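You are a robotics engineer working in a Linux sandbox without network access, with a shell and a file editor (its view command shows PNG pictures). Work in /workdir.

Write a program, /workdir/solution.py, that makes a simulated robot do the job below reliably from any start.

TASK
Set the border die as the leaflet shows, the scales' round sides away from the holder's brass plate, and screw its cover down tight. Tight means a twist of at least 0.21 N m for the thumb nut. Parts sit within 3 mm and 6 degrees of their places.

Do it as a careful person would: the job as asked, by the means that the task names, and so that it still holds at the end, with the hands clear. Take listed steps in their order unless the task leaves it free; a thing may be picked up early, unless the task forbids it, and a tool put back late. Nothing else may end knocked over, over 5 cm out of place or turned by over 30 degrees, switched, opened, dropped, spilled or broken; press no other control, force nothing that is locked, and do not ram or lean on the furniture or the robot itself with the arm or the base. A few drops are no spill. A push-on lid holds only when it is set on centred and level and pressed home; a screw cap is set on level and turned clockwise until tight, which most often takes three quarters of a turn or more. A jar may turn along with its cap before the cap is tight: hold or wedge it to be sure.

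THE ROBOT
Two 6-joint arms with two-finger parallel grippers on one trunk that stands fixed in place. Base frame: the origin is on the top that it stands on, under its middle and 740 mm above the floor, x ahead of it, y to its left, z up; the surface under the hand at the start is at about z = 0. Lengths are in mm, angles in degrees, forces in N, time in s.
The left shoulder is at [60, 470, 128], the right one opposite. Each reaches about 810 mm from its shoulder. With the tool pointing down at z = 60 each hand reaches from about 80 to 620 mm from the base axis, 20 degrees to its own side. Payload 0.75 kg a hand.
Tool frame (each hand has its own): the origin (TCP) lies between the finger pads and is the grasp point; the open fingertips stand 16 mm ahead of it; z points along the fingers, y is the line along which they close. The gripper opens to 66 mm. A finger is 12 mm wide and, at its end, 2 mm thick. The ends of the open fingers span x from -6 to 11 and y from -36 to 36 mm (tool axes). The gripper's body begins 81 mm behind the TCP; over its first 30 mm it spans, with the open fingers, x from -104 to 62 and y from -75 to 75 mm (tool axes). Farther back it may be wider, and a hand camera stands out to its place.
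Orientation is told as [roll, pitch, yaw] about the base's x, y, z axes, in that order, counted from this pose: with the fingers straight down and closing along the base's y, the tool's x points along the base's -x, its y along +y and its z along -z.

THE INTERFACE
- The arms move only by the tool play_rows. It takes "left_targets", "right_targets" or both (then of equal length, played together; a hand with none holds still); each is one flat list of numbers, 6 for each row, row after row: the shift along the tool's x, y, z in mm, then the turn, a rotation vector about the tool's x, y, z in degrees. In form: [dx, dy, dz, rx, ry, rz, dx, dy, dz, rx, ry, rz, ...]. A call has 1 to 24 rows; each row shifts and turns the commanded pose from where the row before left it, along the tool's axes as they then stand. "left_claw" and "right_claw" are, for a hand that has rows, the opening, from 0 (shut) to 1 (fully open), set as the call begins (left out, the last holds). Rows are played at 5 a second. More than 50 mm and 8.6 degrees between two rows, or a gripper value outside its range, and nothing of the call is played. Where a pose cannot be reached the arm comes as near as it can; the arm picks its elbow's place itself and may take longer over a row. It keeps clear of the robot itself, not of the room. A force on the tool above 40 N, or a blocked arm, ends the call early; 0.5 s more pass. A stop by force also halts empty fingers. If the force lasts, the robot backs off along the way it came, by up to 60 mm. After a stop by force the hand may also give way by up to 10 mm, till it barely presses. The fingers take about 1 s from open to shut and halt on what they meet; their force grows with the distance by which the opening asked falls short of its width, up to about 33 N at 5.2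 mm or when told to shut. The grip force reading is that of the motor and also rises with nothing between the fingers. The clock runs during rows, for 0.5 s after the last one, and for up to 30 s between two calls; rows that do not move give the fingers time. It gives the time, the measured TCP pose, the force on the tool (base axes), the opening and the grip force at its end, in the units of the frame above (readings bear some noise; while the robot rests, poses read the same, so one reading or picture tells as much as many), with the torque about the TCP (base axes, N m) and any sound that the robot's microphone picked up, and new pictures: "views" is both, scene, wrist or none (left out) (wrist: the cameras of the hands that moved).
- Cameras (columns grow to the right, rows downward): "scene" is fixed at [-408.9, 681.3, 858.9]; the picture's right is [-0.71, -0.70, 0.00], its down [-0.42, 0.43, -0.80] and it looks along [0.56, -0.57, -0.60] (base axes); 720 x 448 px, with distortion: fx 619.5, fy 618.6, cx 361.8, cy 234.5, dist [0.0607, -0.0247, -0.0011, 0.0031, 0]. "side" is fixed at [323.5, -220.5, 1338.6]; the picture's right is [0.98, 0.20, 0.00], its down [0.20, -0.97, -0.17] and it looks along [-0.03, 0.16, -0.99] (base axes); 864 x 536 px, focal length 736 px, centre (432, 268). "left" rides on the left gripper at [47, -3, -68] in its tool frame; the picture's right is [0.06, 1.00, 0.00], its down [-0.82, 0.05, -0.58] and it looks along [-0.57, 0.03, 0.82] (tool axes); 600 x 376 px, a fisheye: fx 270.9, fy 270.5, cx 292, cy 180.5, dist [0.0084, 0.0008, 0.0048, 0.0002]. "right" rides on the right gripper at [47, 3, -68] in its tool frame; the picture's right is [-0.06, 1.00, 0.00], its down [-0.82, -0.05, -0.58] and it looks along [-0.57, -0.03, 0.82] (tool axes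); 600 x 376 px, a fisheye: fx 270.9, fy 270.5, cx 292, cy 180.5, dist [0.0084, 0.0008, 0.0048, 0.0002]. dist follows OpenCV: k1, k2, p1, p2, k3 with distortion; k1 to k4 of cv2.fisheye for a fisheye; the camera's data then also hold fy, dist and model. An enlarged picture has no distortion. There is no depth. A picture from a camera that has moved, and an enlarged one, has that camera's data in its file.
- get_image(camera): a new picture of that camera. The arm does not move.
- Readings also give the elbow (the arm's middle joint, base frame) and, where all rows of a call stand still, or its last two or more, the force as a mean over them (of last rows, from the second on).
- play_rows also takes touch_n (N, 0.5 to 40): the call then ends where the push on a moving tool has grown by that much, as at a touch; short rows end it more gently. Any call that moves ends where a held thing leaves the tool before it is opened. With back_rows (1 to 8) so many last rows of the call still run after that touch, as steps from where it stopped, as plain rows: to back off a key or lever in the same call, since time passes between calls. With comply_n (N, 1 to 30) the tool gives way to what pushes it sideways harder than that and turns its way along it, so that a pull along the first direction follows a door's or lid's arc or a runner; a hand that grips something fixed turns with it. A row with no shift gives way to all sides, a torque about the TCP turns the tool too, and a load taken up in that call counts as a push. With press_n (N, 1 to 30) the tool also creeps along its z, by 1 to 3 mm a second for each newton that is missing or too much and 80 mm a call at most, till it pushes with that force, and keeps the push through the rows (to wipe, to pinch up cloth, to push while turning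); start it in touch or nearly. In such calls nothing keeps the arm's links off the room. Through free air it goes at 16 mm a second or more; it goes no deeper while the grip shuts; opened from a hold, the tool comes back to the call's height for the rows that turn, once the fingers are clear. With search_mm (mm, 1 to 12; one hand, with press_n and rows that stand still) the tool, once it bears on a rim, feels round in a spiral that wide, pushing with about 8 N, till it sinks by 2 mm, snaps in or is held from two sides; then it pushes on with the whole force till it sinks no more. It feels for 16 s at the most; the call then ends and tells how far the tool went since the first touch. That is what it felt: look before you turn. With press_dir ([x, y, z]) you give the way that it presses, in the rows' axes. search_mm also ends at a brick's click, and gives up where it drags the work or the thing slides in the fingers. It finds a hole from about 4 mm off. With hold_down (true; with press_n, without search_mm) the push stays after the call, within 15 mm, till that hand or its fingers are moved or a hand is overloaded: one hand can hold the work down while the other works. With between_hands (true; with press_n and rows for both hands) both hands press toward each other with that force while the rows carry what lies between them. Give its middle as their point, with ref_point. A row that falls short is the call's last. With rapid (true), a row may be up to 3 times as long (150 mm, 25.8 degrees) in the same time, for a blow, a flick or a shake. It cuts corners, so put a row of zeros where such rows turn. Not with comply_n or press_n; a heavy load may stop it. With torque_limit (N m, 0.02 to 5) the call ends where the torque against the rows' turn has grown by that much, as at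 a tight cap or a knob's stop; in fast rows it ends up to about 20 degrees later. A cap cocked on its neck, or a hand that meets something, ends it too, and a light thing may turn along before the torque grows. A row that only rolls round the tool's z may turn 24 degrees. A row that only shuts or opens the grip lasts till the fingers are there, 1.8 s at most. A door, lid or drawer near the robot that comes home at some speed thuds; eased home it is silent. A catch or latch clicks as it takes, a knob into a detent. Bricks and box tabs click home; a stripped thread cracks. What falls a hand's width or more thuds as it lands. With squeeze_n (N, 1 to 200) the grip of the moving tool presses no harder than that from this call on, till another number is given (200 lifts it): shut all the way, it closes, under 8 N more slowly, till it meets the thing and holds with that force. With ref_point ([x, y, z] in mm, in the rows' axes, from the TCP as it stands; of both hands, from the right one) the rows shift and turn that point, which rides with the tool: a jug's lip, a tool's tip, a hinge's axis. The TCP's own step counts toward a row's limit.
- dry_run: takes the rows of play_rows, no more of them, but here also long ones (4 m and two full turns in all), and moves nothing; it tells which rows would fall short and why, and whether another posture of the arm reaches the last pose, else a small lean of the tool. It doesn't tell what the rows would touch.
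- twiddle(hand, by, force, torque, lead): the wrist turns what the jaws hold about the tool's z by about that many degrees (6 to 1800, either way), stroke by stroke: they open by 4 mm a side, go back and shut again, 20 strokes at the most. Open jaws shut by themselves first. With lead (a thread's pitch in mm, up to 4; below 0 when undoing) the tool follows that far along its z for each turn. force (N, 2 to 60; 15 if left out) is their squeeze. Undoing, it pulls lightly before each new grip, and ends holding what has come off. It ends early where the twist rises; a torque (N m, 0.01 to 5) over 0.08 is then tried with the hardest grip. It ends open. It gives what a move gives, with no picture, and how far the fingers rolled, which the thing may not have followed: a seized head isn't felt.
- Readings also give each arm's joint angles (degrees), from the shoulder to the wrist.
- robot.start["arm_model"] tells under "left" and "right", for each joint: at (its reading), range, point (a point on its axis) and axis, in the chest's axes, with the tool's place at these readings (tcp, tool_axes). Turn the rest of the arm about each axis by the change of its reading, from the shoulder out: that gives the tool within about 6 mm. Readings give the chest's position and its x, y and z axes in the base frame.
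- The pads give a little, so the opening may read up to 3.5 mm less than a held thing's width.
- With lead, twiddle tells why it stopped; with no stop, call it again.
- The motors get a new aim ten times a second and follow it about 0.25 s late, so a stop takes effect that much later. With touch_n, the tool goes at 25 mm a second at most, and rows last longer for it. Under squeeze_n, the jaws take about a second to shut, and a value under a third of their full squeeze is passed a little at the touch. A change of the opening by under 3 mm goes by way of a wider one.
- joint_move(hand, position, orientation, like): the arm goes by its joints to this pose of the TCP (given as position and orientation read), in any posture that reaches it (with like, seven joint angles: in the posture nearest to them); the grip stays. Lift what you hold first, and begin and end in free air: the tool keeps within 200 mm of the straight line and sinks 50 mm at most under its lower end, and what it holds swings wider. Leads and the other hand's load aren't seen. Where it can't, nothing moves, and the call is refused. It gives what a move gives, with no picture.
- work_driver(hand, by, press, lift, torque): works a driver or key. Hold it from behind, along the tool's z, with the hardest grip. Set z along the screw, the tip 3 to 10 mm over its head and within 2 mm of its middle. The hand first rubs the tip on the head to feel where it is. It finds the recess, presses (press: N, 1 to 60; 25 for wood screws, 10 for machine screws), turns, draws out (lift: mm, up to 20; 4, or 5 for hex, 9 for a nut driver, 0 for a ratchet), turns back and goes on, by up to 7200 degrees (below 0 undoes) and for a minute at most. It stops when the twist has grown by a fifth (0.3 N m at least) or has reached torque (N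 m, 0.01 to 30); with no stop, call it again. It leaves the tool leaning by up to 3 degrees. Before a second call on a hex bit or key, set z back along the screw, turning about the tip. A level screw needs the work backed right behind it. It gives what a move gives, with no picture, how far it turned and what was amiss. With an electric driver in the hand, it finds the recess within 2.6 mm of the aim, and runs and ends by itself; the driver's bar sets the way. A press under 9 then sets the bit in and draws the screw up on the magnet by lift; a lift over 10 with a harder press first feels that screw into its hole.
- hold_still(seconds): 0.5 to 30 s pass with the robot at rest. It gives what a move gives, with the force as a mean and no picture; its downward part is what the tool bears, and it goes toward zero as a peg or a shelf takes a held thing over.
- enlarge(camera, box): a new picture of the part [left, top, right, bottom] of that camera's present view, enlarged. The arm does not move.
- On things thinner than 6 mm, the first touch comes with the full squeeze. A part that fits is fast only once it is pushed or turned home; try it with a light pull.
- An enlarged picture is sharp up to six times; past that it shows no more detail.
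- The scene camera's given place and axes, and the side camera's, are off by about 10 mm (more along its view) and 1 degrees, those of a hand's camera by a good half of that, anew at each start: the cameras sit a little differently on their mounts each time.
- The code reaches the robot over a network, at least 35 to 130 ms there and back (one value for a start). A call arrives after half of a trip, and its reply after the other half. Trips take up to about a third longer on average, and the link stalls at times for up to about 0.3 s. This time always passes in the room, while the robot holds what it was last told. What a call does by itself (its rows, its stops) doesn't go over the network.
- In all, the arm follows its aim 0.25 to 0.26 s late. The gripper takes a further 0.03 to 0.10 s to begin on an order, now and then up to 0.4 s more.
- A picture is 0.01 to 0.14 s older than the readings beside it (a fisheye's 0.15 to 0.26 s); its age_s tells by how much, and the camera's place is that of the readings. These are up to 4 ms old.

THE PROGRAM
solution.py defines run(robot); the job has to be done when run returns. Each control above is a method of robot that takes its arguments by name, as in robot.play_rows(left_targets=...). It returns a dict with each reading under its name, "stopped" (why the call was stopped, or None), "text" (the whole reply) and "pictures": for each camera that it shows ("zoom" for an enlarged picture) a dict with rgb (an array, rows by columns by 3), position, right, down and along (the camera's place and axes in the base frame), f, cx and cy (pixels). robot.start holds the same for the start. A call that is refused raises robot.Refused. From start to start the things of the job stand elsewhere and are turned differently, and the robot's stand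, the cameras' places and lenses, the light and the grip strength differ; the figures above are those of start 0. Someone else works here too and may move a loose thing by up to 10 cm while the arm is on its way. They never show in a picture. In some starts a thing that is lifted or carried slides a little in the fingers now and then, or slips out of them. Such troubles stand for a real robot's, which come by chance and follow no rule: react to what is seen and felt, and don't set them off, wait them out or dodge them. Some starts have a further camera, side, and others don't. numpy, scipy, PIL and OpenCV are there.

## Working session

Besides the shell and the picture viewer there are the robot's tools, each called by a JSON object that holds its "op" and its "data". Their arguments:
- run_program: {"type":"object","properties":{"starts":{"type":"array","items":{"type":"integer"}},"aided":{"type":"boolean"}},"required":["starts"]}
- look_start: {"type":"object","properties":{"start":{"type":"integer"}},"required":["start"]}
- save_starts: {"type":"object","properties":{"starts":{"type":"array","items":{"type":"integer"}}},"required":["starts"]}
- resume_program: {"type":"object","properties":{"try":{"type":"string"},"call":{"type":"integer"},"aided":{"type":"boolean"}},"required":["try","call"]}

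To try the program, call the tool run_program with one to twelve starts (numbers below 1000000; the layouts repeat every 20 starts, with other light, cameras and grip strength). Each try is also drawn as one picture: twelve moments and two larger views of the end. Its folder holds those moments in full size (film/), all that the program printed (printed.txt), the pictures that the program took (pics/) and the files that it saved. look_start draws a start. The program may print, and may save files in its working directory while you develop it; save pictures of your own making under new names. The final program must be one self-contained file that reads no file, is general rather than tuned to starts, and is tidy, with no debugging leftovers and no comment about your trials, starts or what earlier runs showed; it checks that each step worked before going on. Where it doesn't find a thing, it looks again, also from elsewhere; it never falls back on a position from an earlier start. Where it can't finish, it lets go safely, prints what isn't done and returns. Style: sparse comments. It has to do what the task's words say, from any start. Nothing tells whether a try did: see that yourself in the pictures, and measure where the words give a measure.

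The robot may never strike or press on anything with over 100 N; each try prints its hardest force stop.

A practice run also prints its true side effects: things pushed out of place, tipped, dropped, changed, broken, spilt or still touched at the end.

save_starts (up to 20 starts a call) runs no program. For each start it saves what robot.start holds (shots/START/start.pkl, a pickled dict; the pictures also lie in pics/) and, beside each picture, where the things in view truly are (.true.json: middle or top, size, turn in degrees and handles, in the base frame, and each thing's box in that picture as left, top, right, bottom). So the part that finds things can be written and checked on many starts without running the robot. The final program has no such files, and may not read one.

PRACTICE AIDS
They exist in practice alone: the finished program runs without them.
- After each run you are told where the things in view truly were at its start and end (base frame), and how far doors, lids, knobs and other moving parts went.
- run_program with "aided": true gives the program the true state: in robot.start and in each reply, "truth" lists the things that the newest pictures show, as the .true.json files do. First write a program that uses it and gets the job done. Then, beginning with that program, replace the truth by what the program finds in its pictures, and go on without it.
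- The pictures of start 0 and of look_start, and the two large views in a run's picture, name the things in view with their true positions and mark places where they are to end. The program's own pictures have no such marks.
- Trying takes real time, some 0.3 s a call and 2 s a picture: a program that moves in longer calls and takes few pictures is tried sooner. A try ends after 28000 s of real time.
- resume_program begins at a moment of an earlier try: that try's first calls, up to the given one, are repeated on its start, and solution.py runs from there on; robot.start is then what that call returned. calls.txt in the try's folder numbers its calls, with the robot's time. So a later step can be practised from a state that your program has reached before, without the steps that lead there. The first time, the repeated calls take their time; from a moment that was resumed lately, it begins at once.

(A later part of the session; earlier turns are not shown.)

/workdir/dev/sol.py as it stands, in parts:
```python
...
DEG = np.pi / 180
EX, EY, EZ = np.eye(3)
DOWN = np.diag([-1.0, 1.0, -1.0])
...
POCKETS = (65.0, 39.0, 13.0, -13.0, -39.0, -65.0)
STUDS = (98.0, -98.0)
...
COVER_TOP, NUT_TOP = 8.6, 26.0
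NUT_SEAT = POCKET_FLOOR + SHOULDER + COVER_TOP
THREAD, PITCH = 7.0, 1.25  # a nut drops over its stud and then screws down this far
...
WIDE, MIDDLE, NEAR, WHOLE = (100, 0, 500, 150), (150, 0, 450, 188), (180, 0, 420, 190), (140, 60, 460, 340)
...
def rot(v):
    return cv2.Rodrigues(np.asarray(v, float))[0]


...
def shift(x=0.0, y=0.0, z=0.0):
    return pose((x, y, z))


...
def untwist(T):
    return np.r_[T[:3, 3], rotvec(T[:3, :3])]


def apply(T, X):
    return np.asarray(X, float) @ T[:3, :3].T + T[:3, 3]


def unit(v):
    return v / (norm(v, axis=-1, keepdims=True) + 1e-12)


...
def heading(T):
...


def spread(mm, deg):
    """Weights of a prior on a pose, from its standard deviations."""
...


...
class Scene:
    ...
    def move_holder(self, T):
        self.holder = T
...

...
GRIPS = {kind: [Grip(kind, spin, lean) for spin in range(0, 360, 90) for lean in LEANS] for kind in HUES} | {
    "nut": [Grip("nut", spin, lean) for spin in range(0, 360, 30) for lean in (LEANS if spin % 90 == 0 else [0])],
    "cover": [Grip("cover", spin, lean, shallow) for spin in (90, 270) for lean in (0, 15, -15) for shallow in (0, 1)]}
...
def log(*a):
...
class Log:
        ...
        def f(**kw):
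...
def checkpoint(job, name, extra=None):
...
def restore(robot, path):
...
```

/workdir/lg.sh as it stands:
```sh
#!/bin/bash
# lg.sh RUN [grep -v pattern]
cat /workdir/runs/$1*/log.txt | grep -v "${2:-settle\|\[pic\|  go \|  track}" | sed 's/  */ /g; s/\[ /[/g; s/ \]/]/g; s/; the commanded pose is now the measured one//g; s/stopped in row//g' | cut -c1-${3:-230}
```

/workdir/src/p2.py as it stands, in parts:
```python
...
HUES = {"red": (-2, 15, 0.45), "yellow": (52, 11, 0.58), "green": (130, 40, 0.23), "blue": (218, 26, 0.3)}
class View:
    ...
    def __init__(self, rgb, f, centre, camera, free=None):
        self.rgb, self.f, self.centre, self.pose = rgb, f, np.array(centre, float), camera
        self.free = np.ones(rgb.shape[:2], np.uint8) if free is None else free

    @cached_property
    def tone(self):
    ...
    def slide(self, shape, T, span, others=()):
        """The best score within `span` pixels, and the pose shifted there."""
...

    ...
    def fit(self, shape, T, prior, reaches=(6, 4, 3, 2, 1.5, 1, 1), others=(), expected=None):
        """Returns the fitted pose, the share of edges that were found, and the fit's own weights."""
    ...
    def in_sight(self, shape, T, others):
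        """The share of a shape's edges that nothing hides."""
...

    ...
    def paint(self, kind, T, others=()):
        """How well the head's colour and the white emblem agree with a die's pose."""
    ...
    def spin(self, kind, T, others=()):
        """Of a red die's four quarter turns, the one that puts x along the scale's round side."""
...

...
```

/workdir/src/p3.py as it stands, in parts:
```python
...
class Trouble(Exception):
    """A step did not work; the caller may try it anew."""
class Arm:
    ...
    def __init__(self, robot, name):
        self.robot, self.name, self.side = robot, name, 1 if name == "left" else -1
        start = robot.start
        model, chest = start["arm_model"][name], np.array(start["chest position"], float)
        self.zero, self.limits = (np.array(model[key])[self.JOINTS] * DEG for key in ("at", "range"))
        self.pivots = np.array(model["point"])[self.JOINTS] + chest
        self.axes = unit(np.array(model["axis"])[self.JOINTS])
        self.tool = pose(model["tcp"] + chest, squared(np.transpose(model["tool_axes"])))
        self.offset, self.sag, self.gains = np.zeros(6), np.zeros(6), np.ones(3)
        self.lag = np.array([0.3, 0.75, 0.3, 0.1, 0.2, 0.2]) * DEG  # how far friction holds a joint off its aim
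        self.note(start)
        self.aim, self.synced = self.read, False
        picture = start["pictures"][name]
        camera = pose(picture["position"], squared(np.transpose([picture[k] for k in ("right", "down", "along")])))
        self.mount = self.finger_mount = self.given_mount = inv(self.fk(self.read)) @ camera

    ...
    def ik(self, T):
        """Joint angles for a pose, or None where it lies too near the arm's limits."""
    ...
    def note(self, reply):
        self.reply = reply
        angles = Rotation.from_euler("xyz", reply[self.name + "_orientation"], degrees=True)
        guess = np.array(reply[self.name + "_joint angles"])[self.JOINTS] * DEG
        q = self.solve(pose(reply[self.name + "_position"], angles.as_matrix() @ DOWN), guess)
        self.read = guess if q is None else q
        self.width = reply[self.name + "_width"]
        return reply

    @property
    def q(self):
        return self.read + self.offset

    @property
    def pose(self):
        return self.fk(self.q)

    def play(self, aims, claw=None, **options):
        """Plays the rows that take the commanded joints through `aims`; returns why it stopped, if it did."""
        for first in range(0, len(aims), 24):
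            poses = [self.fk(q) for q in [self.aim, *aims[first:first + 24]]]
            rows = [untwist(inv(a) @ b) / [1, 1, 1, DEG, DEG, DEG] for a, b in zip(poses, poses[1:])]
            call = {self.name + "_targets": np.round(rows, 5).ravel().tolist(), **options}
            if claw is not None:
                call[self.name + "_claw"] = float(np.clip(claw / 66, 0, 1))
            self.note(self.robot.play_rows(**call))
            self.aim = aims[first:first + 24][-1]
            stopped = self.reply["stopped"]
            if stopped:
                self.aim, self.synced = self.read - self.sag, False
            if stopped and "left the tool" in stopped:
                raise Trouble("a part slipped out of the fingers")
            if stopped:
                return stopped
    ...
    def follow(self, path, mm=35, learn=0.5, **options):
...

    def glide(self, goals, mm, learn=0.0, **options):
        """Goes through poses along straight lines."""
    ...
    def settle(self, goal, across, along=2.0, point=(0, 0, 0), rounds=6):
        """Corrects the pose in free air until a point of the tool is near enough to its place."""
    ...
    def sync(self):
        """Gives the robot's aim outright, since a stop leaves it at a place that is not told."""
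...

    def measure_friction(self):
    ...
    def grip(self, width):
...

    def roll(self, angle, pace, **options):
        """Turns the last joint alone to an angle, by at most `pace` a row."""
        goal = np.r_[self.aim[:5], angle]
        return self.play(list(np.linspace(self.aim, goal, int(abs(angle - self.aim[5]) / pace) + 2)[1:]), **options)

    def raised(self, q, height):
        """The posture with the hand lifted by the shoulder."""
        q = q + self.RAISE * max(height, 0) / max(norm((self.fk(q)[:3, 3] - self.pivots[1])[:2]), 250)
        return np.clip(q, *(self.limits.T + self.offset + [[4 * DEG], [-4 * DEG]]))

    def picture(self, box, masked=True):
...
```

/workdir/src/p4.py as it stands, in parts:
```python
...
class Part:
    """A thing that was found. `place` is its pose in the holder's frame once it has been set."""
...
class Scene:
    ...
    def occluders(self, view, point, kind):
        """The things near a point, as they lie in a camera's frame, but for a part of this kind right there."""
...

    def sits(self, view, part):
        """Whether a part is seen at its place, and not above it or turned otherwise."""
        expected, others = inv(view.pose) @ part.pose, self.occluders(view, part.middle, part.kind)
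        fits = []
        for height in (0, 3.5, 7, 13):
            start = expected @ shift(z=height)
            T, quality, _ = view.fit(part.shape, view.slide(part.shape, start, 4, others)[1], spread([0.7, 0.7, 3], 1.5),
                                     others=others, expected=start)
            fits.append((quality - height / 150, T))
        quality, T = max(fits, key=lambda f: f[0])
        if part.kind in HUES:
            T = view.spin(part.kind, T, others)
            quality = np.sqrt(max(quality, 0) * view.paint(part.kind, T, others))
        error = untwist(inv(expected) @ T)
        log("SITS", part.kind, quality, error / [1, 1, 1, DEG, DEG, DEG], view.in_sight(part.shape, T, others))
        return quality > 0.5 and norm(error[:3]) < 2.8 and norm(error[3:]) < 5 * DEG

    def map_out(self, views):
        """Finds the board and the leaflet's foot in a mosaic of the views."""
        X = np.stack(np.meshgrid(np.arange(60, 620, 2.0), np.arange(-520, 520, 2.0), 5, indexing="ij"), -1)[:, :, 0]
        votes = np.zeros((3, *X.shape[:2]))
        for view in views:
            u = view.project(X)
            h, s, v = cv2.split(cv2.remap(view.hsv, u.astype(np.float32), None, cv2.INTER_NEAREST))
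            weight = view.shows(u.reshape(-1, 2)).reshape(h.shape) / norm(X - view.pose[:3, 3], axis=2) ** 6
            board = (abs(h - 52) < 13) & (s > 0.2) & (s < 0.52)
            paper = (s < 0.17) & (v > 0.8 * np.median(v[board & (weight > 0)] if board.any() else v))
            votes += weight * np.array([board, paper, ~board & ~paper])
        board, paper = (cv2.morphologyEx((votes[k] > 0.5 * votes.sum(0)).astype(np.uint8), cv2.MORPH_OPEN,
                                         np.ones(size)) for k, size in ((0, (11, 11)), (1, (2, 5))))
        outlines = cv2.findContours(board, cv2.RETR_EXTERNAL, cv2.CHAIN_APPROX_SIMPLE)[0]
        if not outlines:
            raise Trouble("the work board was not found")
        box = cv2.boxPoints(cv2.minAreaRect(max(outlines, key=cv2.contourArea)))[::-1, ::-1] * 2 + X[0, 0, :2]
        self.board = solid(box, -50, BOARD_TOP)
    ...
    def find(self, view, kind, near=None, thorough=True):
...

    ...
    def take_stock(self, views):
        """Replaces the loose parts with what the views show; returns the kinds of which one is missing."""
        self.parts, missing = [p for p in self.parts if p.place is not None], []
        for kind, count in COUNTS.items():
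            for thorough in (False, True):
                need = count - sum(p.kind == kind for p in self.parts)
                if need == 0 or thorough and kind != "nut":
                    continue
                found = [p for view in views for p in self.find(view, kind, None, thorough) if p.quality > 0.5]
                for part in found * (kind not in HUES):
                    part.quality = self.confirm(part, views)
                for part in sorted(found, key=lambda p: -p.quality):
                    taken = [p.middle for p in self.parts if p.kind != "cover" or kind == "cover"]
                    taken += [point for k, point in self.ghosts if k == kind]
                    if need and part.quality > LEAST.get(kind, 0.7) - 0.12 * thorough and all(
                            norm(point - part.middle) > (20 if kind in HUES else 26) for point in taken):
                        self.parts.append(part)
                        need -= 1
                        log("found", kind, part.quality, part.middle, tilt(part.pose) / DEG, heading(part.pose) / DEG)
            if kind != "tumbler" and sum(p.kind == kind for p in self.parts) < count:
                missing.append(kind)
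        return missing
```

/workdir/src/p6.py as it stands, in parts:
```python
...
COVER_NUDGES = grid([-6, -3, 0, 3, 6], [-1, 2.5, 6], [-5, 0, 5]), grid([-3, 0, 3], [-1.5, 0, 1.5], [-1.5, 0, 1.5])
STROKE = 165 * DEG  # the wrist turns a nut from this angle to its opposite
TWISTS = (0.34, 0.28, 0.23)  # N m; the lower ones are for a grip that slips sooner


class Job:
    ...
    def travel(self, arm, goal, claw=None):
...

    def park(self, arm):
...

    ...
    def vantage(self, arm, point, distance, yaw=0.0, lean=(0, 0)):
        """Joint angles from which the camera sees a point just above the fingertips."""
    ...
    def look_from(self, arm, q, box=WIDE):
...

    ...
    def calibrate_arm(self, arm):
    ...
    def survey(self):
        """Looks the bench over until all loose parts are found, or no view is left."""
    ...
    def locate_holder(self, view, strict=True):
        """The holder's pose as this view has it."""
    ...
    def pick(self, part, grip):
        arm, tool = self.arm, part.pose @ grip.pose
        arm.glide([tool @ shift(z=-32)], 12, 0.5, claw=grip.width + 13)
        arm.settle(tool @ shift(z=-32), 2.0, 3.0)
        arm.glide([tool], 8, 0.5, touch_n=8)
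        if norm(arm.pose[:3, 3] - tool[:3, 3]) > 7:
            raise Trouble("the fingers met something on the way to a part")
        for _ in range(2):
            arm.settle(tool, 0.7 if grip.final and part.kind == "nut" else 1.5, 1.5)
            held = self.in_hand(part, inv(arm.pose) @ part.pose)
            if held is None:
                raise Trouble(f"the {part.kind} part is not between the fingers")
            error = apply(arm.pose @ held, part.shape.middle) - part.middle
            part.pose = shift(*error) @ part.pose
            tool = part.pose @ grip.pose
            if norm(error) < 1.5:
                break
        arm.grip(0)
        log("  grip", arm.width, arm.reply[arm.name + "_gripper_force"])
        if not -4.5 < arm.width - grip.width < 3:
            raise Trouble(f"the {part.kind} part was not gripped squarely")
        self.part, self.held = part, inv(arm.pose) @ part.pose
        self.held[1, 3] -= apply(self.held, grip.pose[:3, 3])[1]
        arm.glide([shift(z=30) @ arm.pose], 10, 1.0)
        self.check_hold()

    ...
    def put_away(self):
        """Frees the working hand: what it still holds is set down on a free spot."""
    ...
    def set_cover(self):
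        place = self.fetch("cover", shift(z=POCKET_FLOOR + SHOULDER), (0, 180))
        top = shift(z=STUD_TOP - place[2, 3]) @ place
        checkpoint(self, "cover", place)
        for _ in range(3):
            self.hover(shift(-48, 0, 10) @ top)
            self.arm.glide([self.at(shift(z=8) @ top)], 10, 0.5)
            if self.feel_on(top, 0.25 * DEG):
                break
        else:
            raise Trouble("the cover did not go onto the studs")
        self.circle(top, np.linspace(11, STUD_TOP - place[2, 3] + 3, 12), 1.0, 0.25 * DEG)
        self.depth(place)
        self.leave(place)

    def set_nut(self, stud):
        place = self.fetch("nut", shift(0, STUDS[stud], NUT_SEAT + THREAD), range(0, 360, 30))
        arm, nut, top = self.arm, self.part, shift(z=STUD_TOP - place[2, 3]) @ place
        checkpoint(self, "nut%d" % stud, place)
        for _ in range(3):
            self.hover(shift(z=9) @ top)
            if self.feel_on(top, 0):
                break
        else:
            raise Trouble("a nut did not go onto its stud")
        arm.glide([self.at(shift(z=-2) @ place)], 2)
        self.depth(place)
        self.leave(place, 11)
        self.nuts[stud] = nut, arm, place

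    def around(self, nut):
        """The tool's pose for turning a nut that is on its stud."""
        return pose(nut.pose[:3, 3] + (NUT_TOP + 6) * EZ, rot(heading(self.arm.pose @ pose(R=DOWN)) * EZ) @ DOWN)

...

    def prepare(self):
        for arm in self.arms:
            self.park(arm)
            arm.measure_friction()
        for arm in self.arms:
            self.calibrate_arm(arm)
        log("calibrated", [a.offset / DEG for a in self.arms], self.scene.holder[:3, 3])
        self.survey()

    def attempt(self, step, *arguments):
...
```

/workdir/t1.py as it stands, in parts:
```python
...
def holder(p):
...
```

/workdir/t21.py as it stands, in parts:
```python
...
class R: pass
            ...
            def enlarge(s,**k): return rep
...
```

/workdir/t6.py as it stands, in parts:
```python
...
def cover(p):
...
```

```bash
cd /workdir && python3 - <<'E'
s=open('src/p6.py').read()
a=s.index("    def around(self, nut):"); b=s.index("    def prepare(self):")
new='''    def around(self, nut, height=TWIRL):
        """The tool's pose, turned as it is now, with its origin on a nut's stud at a height over the cover."""
        point = apply(self.scene.holder, [*nut.place[:2, 3], NUT_SEAT + height])
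        return pose(point, rot(heading(self.arm.pose @ pose(R=DOWN)) * EZ) @ DOWN)

    def reach_for(self, stud):
        """Brings the open fingers down around a nut, one on each side of the holder."""
        nut, arm, _ = self.nuts[stud]
        for _ in range(4):
            inward = unit((self.scene.holder[:3, 3] - nut.pose[:3, 3]) * [1, 1, 0])
            above = pose(nut.pose[:3, 3] + (NUT_TOP + 50) * EZ, np.c_[inward, np.cross(inward, EZ), -EZ])
            way = untwist(inv(arm.pose) @ above)
            if norm(way[:3]) > 12 or norm(way[3:]) > 10 * DEG:
                self.travel(arm, arm.ik(above), claw=41)
            before = nut.middle
            self.locate_holder(arm.picture(WIDE))
            if norm(nut.middle - before) < 8:
                break
        near = self.around(nut, nut.place[2, 3] - NUT_SEAT + NUT_TOP + 21)
        arm.glide([near], 10, 0.5, claw=41)
        arm.settle(near, 2.0, 2.5)
        if arm.glide([self.around(nut)], 5, 0.5, touch_n=10):
            raise Trouble("the fingers met something on the way to a nut")
        return nut, arm

    def grip_nut(self, nut, height, squeeze):
        arm = self.arm
        arm.settle(self.around(nut, height), 1.0, 1.3, rounds=4)
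        arm.play([arm.aim] * 2, claw=0, squeeze_n=squeeze)
        if abs(arm.width - GRIPS["nut"][0].width) > 2.5:
            raise Trouble("a nut is not between the fingers")

    def off_centre(self, nut):
        return norm((self.arm.pose[:3, 3] - nut.pose[:3, 3])[:2])

    def run_down(self, stud):
        """Screws a nut down to just above the cover, which would tip if it were pressed at one end alone."""
        nut, arm = self.reach_for(stud)
        while (left := (nut.place[2, 3] - NUT_SEAT) / PITCH * 2 * np.pi) > 20 * DEG:
            arm.roll(-STROKE, 23 * DEG)
            self.grip_nut(nut, TWIRL, 200)
            stopped = arm.roll(min(left - STROKE, STROKE), 16 * DEG, torque_limit=0.1)
            nut.place = shift(z=-PITCH * (arm.rolled + STROKE) / (2 * np.pi)) @ nut.place
            log("  stroke", nut.place[2, 3], arm.pose[:3, 3] - self.around(nut)[:3, 3], arm.reply[arm.name + "_torque"], arm.width)
            self.scene.move_holder(self.scene.holder)
            if self.off_centre(nut) > 4:
                raise Trouble("a nut worked its way out of the fingers")
            arm.grip(41)
            if stopped:
                arm.sync()
                if left < 2 * STROKE:
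                    break
        self.withdraw()

    def withdraw(self):
        self.arm.glide([shift(z=self.scene.holder[2, 3] + NUT_SEAT + 76 - self.arm.pose[2, 3]) @ self.arm.pose], 10)

    def tighten(self, stud):
        """Turns a nut in short strokes until it takes the twist; returns how far it was turned."""
        nut, arm = self.reach_for(stud)
        across, turned = (arm.rolled + np.pi / 2) % np.pi - np.pi / 2, 0
        for _ in range(10):
            arm.roll(across - 36 * DEG, 23 * DEG)
            idle = arm.strain(across - 30 * DEG)
            self.grip_nut(nut, TWIRL - 6, 200)
            for angle in (-20, -10, 0, 10, 20, 30):
                twist_ = arm.strain(across + angle * DEG) - idle
                turned += 10
                log("  twist", turned, twist_, idle, arm.reply[arm.name + "_torque"][2], (arm.aim - arm.read)[5] / DEG, self.off_centre(nut), arm.width)
                if twist_ > TWIST or self.off_centre(nut) > 3:
                    break
            arm.grip(41)
            if twist_ > TWIST:
                break
        else:
            raise Trouble("a nut could not be made tight")
        nut.place = shift(0, STUDS[stud], NUT_SEAT - 0.5)
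        self.withdraw()
        return turned

'''
s=s[:a]+new+s[b:]
s=s.replace('''TWISTS = (0.34, 0.28, 0.23)  # N m; the lower ones are for a grip that slips sooner
''','''TWIRL = NUT_TOP + 6  # the tool's height over the cover at which the fingertips pass above the dies
TWIST = 0.34
''').replace("STROKE = 165 * DEG  # the wrist turns a nut from this angle to its opposite","STROKE = 165 * DEG  # the wrist rolls this far to either side")
open('src/p6.py','w').write(s)
s=open('src/p3.py').read()
a=s.index("    def roll(self"); b=s.index("    def raised(")
s=s[:a]+'''    @property
    def rolled(self):
        """The last joint's angle, counted clockwise."""
        return -self.side * self.read[5]

    def roll(self, angle, pace, rest=0, **options):
        """Turns the last joint alone to an angle, by at most `pace` a row."""
        goal = np.r_[self.aim[:5], -self.side * angle]
        aims = np.linspace(self.aim, goal, int(abs(goal - self.aim)[5] / pace) + 2)[1:]
        return self.play([*aims, *[goal] * rest], **options)

    def strain(self, angle):
        """Rolls slowly on to an angle; returns the clockwise torque that the wrist then gives."""
        self.roll(angle, 3.5 * DEG, rest=1)
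        return self.reply[self.name + "_torque"][2]

'''+s[b:]
open('src/p3.py','w').write(s)
E
cat > dev/x8.py <<'E'
def tn(r):
    return [(t['name'][:4],t['centre'][2],t['yaw'],t['tilt'],t['foot_top_z']) if t['name']!='die holder' else (t['centre'],t['yaw']) for t in r.get('truth',[]) if t['name'] in('thumb nut','die holder','slotted cover') and abs(t['centre'][0]-294)<30]
def run(robot):
    robot=Log(robot); robot.n=249
    job,place=restore(robot,'016_start24/ck_nut0_249.pkl'); job.nuts={}
    j5,_=restore(robot,'016_start24/ck_step5_211.pkl')
    job.scene.move_holder(j5.scene.holder)
    job.arm.note(robot.start)
    def see():
        r=robot.enlarge(camera=job.arm.name,box=list(WIDE)); log('   truth',tn(r))
    fetch=job.fetch; job.fetch=lambda *a: shift(z=THREAD-0.4)@place
    ck=checkpoint; globals()['checkpoint']=lambda *a: None
    job.set_nut(0); job.fetch=fetch; see()
    for s,k in ((job.run_down,0),(job.set_nut,1),(job.run_down,1),(job.tighten,1),(job.tighten,0),(job.tighten,1)):
        log('==',s.__name__,k,job.arm.reply['t'])
        if s==job.tighten: s(k)
        else: job.attempt(s,k)
        see()
E
./build.sh dev/x8.py
```

```text
(no output)
```

{"op": "resume_program", "data": {"try": "016_start24", "call": 249, "aided": true}}

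```text
start 24: the program ran to its end; ended at 995 s after 230 calls; force stops 0; side effects: none; picture: runs/023_start24/film.png
truly, at the start (base frame, mm): red scale die middle [211.0, -77.0, 35.0], turned 126.0 degrees; blue ring die middle [351.0, 136.0, 35.0], turned -7.0 degrees; green star die middle [436.0, -185.0, 35.0], turned 121.0 degrees; yellow diamond die middle [214.0, 217.0, 35.0], turned 103.0 degrees; blue ring die middle [328.0, -188.0, 35.0], turned 164.0 degrees; red scale die middle [241.0, 171.0, 35.0], turned 68.0 degrees; slotted cover middle [402.0, 30.0, 25.0], turned -90.0 degrees; thumb nut middle [355.0, 210.0, 25.0], turned -145.0 degrees; thumb nut middle [454.0, -258.0, 13.0], turned 102.0 degrees; die holder middle [294.0, 30.0, 42.0], turned -90.0 degrees; cream work board middle [320.0, 30.0, 10.0], turned -90.0 degrees; tumbler middle [306.0, -332.0, 29.0], turned -90.0 degrees; tumbler middle [225.0, -332.0, 29.0], turned -90.0 degrees; border die leaflet middle [575.0, 73.0, 133.0], turned -93.0 degrees; tumbler middle [306.0, -413.0, 29.0], turned -90.0 degrees; tumbler middle [225.0, -413.0, 29.0], turned -90.0 degrees
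truly, at the end (base frame, mm): red scale die middle [295.0, -34.0, 45.0], turned -90.0 degrees; blue ring die middle [295.0, 70.0, 45.0], turned -1.0 degrees; green star die middle [295.0, 44.0, 45.0], turned 90.0 degrees; yellow diamond die middle [295.0, 17.0, 45.0], turned 180.0 degrees; blue ring die middle [295.0, -8.0, 45.0], turned -180.0 degrees; red scale die middle [295.0, 95.0, 45.0], turned -90.0 degrees; slotted cover middle [296.0, 31.0, 48.0], turned -90.0 degrees; thumb nut middle [295.0, 129.0, 66.0], turned -95.0 degrees; thumb nut middle [295.0, -67.0, 66.0], turned -3.0 degrees; die holder middle [294.0, 31.0, 42.0], turned -90.0 degrees; cream work board middle [320.0, 30.0, 10.0], turned -90.0 degrees; tumbler middle [306.0, -332.0, 29.0], turned -90.0 degrees; tumbler middle [225.0, -332.0, 29.0], turned -90.0 degrees; unfinished tray middle [375.0, 525.0, 21.0], turned -150.0 degrees; border die leaflet middle [575.0, 73.0, 133.0], turned -93.0 degrees; tumbler middle [306.0, -413.0, 29.0], turned -90.0 degrees
```

```bash
cd /workdir && ./lg.sh 023 "settle\|\[pic\|  go \|  track\|held\|depth\|plan\|look" | head -130
```

```text
 holder [0.08 1.14 -0.08 0.11 0.15 0.]
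 holder [0.07 -0.56 0.38 -0.15 -0. 0.08]
SITS nut 0.91 [0.06 0.11 -0.37 0.09 -0.05 -0.] 0.99
 truth [('slot', 49.0, -90.0, 0, [44.0, 53.0]), ('thum', 73.0, -82.0, 0, [60.0, 86.0]), ([294.0, 30.0, 42.0], -90.0)]
== run_down 0 552.3
 holder [0.05 -0.01 0.11 -0.16 0. 0.01]
 stroke 47.46 [0.04 -0.25 -0.28] [0.24, -0.05, 0.1] 28.7
 stroke 46.31 [0.53 -0.36 -1.28] [0.02, -0.11, 0.12] 28.4
 stroke 45.17 [0.62 -0.25 -1.7] [0.03, -0.01, 0.1] 29.0
 stroke 44.03 [-0.45 0.15 -2.18] [0.12, -0.05, 0.1] 28.7
 stroke 42.89 [0.32 -0.06 -2.08] [-0.13, 0.02, 0.12] 28.7
 stroke 41.74 [-0.05 0.45 -1.57] [-0.07, -0.12, 0.14] 28.7
 stroke 41.6 [-0.03 0.75 -0.96] [0.05, -0.05, 0.1] 29.0
 truth [('slot', 49.0, -90.0, 0, [44.0, 53.0]), ('thum', 66.0, 64.0, 0, [53.0, 79.0]), ([294.0, 30.0, 42.0], -90.0)]
== set_nut 1 657.7
 grip 29.0 33.0
 holder [-0.83 -0.78 -0.67 -0.18 0.27 0.11]
 holder [0.28 0.18 -0.3 -0.27 -0.02 -0.08]
SITS nut 0.91 [-0.16 -0.12 -0.21 0.53 -0.1 -0.01] 0.99
 truth [('slot', 49.0, -90.0, 0, [44.0, 53.0]), ('thum', 66.0, 64.0, 0, [53.0, 79.0]), ('thum', 73.0, 36.0, 0, [60.0, 86.0]), ([294.0, 30.0, 42.0], -90.0)]
== run_down 1 703.8
 holder [-0.02 0.02 -0.02 -0.27 -0.02 0.01]
 stroke 47.46 [0.08 0.01 -0.03] [-0.2, -0.22, 0.08] 29.0
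 stroke 46.31 [-0.03 0.01 -0.73] [-0.1, -0.06, 0.08] 28.7
 stroke 45.17 [0.07 0.01 -1.63] [-0.1, -0.18, 0.08] 28.7
 stroke 44.03 [0.08 -0.19 -2.43] [-0.08, -0.14, 0.13] 29.0
 stroke 42.89 [-0.23 0.41 -1.34] [-0.05, 0.01, 0.11] 28.7
 stroke 41.74 [-0.12 -0.19 -1.75] [0.15, 0.07, 0.09] 28.7
 stroke 41.6 [-1.73 -0. -1.85] [0.12, 0.16, 0.06] 29.0
 truth [('slot', 49.0, -90.0, 0, [44.0, 53.0]), ('thum', 66.0, 64.0, 0, [53.0, 79.0]), ('thum', 66.0, -179.0, 0, [53.0, 79.0]), ([294.0, 30.0, 42.0], -90.0)]
== tighten 1 811.5
 holder [-0.03 0.1 -0.1 -0.28 0.14 -0.08]
 twist 10 0.05 0.02 0.07 0.88 0.82 28.7
 twist 20 0.11 0.02 0.13 1.2 0.8 28.7
 twist 30 0.11 0.02 0.13 1.23 0.81 28.7
 twist 40 0.09 0.02 0.11 1.0 0.84 28.7
 twist 50 0.08 0.02 0.1 1.04 0.78 28.7
 twist 60 0.11 0.02 0.13 0.85 0.81 28.7
 twist 70 0.03 0.08 0.11 1.11 0.24 29.0
 twist 80 0.02 0.08 0.1 1.25 0.33 29.0
 twist 90 0.07 0.08 0.15 1.18 0.3 29.0
 twist 100 0.05 0.08 0.13 0.95 0.31 29.0
 twist 110 0.03 0.08 0.11 1.3 0.31 29.0
 twist 120 0.04 0.08 0.12 0.99 0.26 29.0
 twist 130 0.03 0.1 0.13 1.19 0.06 28.7
 twist 140 0.04 0.1 0.14 1.02 0.06 28.7
 twist 150 0.06 0.1 0.16 1.45 0.06 28.7
 twist 160 0.07 0.1 0.17 1.21 0.16 28.7
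 twist 170 0.18 0.1 0.28 1.55 0.4 28.7
 twist 180 0.24 0.1 0.34 1.85 0.4 28.7
 twist 190 0.1 0.08 0.18 1.47 0.61 28.7
 twist 200 0.34 0.08 0.42 1.93 0.41 28.7
 twist 210 0.34 0.08 0.42 1.57 2.0 28.7
 twist 220 0.22 0.08 0.3 1.6 4.31 28.1
 twist 230 0.32 0.07 0.39 1.95 0.76 28.7
 twist 240 0.14 0.07 0.21 1.41 0.93 28.7
 twist 250 0.39 0.07 0.46 1.85 1.2 28.7
 truth [('slot', 49.0, -90.0, 0, [44.0, 54.0]), ('thum', 66.0, 64.0, 0, [53.0, 79.0]), ('thum', 66.0, -3.0, 0, [53.0, 79.0]), ([294.0, 30.0, 42.0], -90.0)]
== tighten 0 901.1
 holder [0.12 0.56 0.35 -0.11 0.09 -0.13]
 twist 10 0.08 0.04 0.12 -1.01 1.06 28.7
 twist 20 0.15 0.04 0.19 -1.1 0.97 28.7
 twist 30 0.12 0.04 0.16 -1.04 0.98 28.7
 twist 40 0.13 0.04 0.17 -1.52 0.93 28.7
 twist 50 0.08 0.04 0.12 -0.75 0.91 28.7
 twist 60 0.08 0.04 0.12 -0.87 0.82 28.7
 twist 70 0.07 0.07 0.14 -0.94 0.27 28.4
 twist 80 0.09 0.07 0.16 -0.95 0.27 28.4
 twist 90 0.14 0.07 0.21 -0.79 0.35 28.4
 twist 100 0.11 0.07 0.18 -1.13 0.52 28.4
 twist 110 0.15 0.07 0.22 -1.05 0.52 28.4
 twist 120 0.12 0.07 0.19 -1.02 0.52 28.4
 twist 130 0.17 0.07 0.24 -1.33 1.11 29.0
 twist 140 0.27 0.07 0.34 -1.87 1.14 29.0
 twist 150 0.2 0.07 0.27 -1.49 0.63 28.7
 twist 160 0.32 0.07 0.39 -1.8 0.61 28.7
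 twist 170 0.35 0.07 0.42 -1.84 0.4 28.7
 truth [('slot', 48.0, -90.0, 0, [44.0, 53.0]), ('thum', 66.0, -95.0, 0, [53.0, 79.0]), ('thum', 66.0, -3.0, 0, [53.0, 79.0]), ([294.0, 30.0, 42.0], -90.0)]
== tighten 1 963.0
 holder [0.45 -0.64 -0.27 -0.12 -0.08 -0.23]
 twist 10 0.29 0.09 0.38 1.72 0.8 28.7
 twist 20 0.15 0.09 0.24 1.49 0.38 28.7
 twist 30 0.42 0.09 0.51 1.87 1.14 28.7
 truth [('slot', 48.0, -90.0, 0, [44.0, 53.0]), ('thum', 66.0, -95.0, 0, [53.0, 79.0]), ('thum', 66.0, -3.0, 0, [53.0, 79.0]), ([294.0, 31.0, 42.0], -90.0)]
```

```bash
cd /workdir && grep checkpoint runs/016_start24/log.txt | tail -3 && python3 - <<'E'
s=open('src/p4.py').read()
a=s.index("    def sits(self"); b=s.index("    def map_out(")
s=s[:a]+'''    def misfit(self, view, part):
        """How far a part is seen to be off its place; None if it is not seen there or just above."""
        expected, others = inv(view.pose) @ part.pose, self.occluders(view, part.middle, part.kind)
        fits = []
        for height in (0, 3.5, 7, 13):
            start = expected @ shift(z=height)
            T, quality, _ = view.fit(part.shape, view.slide(part.shape, start, 4, others)[1], spread([0.7, 0.7, 3], 1.5),
                                     others=others, expected=start)
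            fits.append((quality - height / 150, T))
        quality, T = max(fits, key=lambda f: f[0])
        if part.kind in HUES:
            T = view.spin(part.kind, T, others)
            quality = np.sqrt(max(quality, 0) * view.paint(part.kind, T, others))
        log("SITS", part.kind, quality, untwist(inv(expected) @ T) / [1, 1, 1, DEG, DEG, DEG], view.in_sight(part.shape, T, others))
        return untwist(inv(expected) @ T) if quality > 0.5 else None

    def sits(self, view, part):
        error = self.misfit(view, part)
        return error is not None and norm(error[:3]) < 2.8 and norm(error[3:]) < 5 * DEG

'''+s[b:]
s=s.replace('''                found = [p for view in views for p in self.find(view, kind, None, thorough) if p.quality > 0.5]
''','''                for view in views:
                    if (kind, thorough) not in view.found:
                        view.found[kind, thorough] = self.find(view, kind, None, thorough)
                found = [Part(kind, p.pose, p.quality) for view in views for p in view.found[kind, thorough]
                         if p.quality > 0.5]
''')
open('src/p4.py','w').write(s)
s=open('src/p2.py').read()
s=s.replace('''        self.free = np.ones(rgb.shape[:2], np.uint8) if free is None else free
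''','''        self.free = np.ones(rgb.shape[:2], np.uint8) if free is None else free
        self.found = {}
''')
open('src/p2.py','w').write(s)

s=open('src/p6.py').read()
a=s.index("    def run_down(self"); 
s=s[:a]+'''    def run_down(self, stud):
        """Screws a nut down to just above the cover, which would tip if it were pressed at one end alone."""
        nut, arm = self.reach_for(stud)
        while (left := (nut.place[2, 3] - NUT_SEAT) / PITCH * 2 * np.pi) > 45 * DEG:
            arm.roll(-STROKE, 23 * DEG)
            self.grip_nut(nut, TWIRL)
            stopped = arm.roll(min(left - STROKE, STROKE), 16 * DEG, torque_limit=0.1)
            nut.place = shift(z=-PITCH * (arm.rolled + STROKE) / (2 * np.pi)) @ nut.place
            nut.pose = self.scene.holder @ nut.place
            log("  stroke", nut.place[2, 3], arm.pose[:3, 3] - self.around(nut)[:3, 3], arm.reply[arm.name + "_torque"], arm.width)
            if self.off_centre(nut) > 4:
                raise Trouble("a nut worked its way out of the fingers")
            arm.grip(41)
            if stopped and left < 2 * STROKE:
                break
            if stopped:
                raise Trouble("a nut does not run freely")
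        self.withdraw(nut)
        view = arm.picture(WIDE)
        self.locate_holder(view)
        error = self.scene.misfit(view, nut)
        if error is not None and error[2] > 2:
            nut.place = shift(z=error[2] - 0.5) @ nut.place
            raise Trouble("a nut did not go down its stud")

    def withdraw(self, nut):
        if not self.arm.synced:
            self.arm.sync()
        self.arm.glide([self.around(nut, TWIRL + 30)], 10, 0.5)
        self.arm.follow([self.arm.ik(self.above(nut))])

    def tighten(self, stud):
        """Turns a nut in short strokes until it takes the twist; returns how far the fingers went round."""
        nut, arm = self.reach_for(stud)
        across, twists = (arm.rolled + np.pi / 2) % np.pi - np.pi / 2, []

        def tight():
            hard = sorted(t for t in twists if t > 0.7 * TIGHT)
            return len(hard) > 1 and hard[-2] > (1.35 if len(hard) < 8 else 1.05) * TIGHT

        while not tight() and len(twists) < 60:
            arm.roll(across - 37 * DEG, 23 * DEG)
            arm.idle.append(arm.strain(across - 30 * DEG))
            self.grip_nut(nut, TWIRL - 6)
            for angle in range(-20, 31, 10):
                twists.append(arm.strain(across + angle * DEG) - np.median(arm.idle))
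                log("  twist", len(twists), twists[-1], np.median(arm.idle), (arm.aim - arm.read)[5] / DEG, self.off_centre(nut), arm.reply[arm.name + "_gripper_force"])
                if tight() or self.off_centre(nut) > 3:
                    break
            arm.grip(41)
        if not tight():
            raise Trouble("a nut could not be made tight")
        nut.place = shift(0, STUDS[stud], NUT_SEAT - 0.5)
        self.withdraw(nut)
        return 10 * len(twists)

    def tighten_both(self):
        """Takes the nuts in turn, since the one eases the other, until one is found still tight."""
        for k in range(6):
            if self.attempt(self.tighten, 1 - k % 2) <= 80 and k > 1:
                return

    def inspect(self):
        """Looks the holder over; returns the parts that are not seen in their places."""
        scene = self.scene
        doubtful = [part for part in scene.parts if part.place is not None]
        for arm in sorted(self.arms, key=lambda a: a not in self.out):
            for y, yaw in ((50, 0), (-50, 0), (50, 40), (-50, -40)):
                q = self.vantage(arm, apply(scene.holder, [0, y * arm.side, 40]), 150, yaw * DEG)
                if doubtful and q is not None:
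                    view = self.look_from(arm, q)
                    self.locate_holder(view)
                    doubtful = [part for part in doubtful if not scene.sits(view, part)]
        return doubtful

    def set_dies(self):
        for _ in range(3):
            for pocket, y in enumerate(POCKETS):
                if not any(p.place is not None and abs(p.place[1, 3] - y) < 5 for p in self.scene.parts):
                    self.attempt(self.set_die, pocket)
                    checkpoint(self, "die%d" % pocket)
            doubtful = self.inspect()
            if not doubtful:
                return
            log("DOUBT", [p.kind for p in doubtful])
            for part in doubtful:
                part.place = None
        raise Trouble("a die does not sit in its pocket")

    def set_nuts(self):
        for stud in range(2):
            self.attempt(self.set_nut, stud)
            self.attempt(self.run_down, stud)

    def check_all(self):
        doubtful = self.inspect()
        if doubtful:
            raise Trouble("not seen in its place: " + ", ".join(part.kind for part in doubtful))

    def prepare(self):
        for arm in self.arms:
            self.park(arm)
            arm.measure_friction()
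        for arm in self.arms:
            self.calibrate_arm(arm)
        log("calibrated", [a.offset / DEG for a in self.arms], self.scene.holder[:3, 3])
        self.survey()

    def attempt(self, step, *arguments):
        """Does a step; after trouble, frees the hand, looks the bench over and tries again."""
        for tries in range(6):
            try:
                if tries:
                    self.put_away()
                    self.survey()
                return step(*arguments)
            except Trouble as trouble:
                log("TROUBLE", trouble)
                last = trouble
        raise last

    def stand_clear(self):
        if self.part or self.arm.reply[self.arm.name + "_gripper_force"] > 3:
            self.put_away()
        for arm in list(self.out):
            self.park(arm)


def run(robot):
    robot = Log(robot)
    job = Job(robot)
    steps = {"finding the parts": job.prepare, "setting the dies": job.set_dies,
             "setting the cover": lambda: job.attempt(job.set_cover), "running the nuts down": job.set_nuts,
             "tightening the nuts": job.tighten_both, "the last check": job.check_all}
    try:
        for name, step in list(steps.items()):
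            step()
            del steps[name]
            checkpoint(job, name.replace(" ", "_"))
        print("The border die is set and both nuts are tight.")
    except (Trouble, robot.Refused) as trouble:
        print(f"Stopped: {trouble}. Not done: {', '.join(steps)}.")
        log("STOPPED", trouble)
    try:
        job.stand_clear()
    except (Trouble, robot.Refused) as trouble:
        print(f"The hands could not be taken clear: {trouble}.")
'''
s=s.replace('''        nut, arm, _ = self.nuts[stud]
        for _ in range(4):
            inward = unit((self.scene.holder[:3, 3] - nut.pose[:3, 3]) * [1, 1, 0])
            above = pose(nut.pose[:3, 3] + (NUT_TOP + 50) * EZ, np.c_[inward, np.cross(inward, EZ), -EZ])
            way = untwist(inv(arm.pose) @ above)
            if norm(way[:3]) > 12 or norm(way[3:]) > 10 * DEG:
                self.travel(arm, arm.ik(above), claw=41)
''','''        nut, arm = self.nuts[stud]
        for _ in range(4):
            way = untwist(inv(arm.pose) @ self.above(nut))
            if norm(way[:3]) > 12 or norm(way[3:]) > 10 * DEG:
                self.travel(arm, arm.ik(self.above(nut)), claw=41)
''')
s=s.replace("self.nuts[stud] = nut, arm, place","self.nuts[stud] = nut, arm")
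s=s.replace('''    def reach_for(self, stud):''','''    def above(self, nut):
        """The tool's pose over a nut from which the camera sees it and the holder."""
        inward = unit((self.scene.holder[:3, 3] - nut.pose[:3, 3]) * [1, 1, 0])
        return pose(nut.pose[:3, 3] + (NUT_TOP + 50) * EZ, np.c_[inward, np.cross(inward, EZ), -EZ])

    def reach_for(self, stud):''')
s=s.replace('''    def grip_nut(self, nut, height, squeeze):''','''    def grip_nut(self, nut, height):''').replace("arm.play([arm.aim] * 2, claw=0, squeeze_n=squeeze)","arm.grip(0)")
s=s.replace("TWIST = 0.34\n","TIGHT = 0.21  # N m\n")
s=s.replace("arm.settle(self.around(nut, height), 1.0, 1.3, rounds=4)","arm.settle(self.around(nut, height), 1.1, 1.8, rounds=4)")
s=s.replace('''        checkpoint(self, "cover", place)
''','').replace('''        checkpoint(self, "nut%d" % stud, place)
''','')
open('src/p6.py','w').write(s)
s=open('src/p3.py').read()
s=s.replace('''        self.note(start)
        self.aim, self.synced''','''        self.idle = []  # the wrist's torque while it rolls with nothing in the fingers
        self.note(start)
        self.aim, self.synced''')
open('src/p3.py','w').write(s)
E
grep -n "def above" -A5 src/p6.py | head -8; ./build.sh
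```

```text
== checkpoint cover 220 cpu 29.86
== checkpoint step6 236 cpu 30.41
== checkpoint nut0 249 cpu 32.03
424:    def above(self, nut):
425-        """The tool's pose over a nut from which the camera sees it and the holder."""
426-        inward = unit((self.scene.holder[:3, 3] - nut.pose[:3, 3]) * [1, 1, 0])
427-        return pose(nut.pose[:3, 3] + (NUT_TOP + 50) * EZ, np.c_[inward, np.cross(inward, EZ), -EZ])
428-
429-    def reach_for(self, stud):
```

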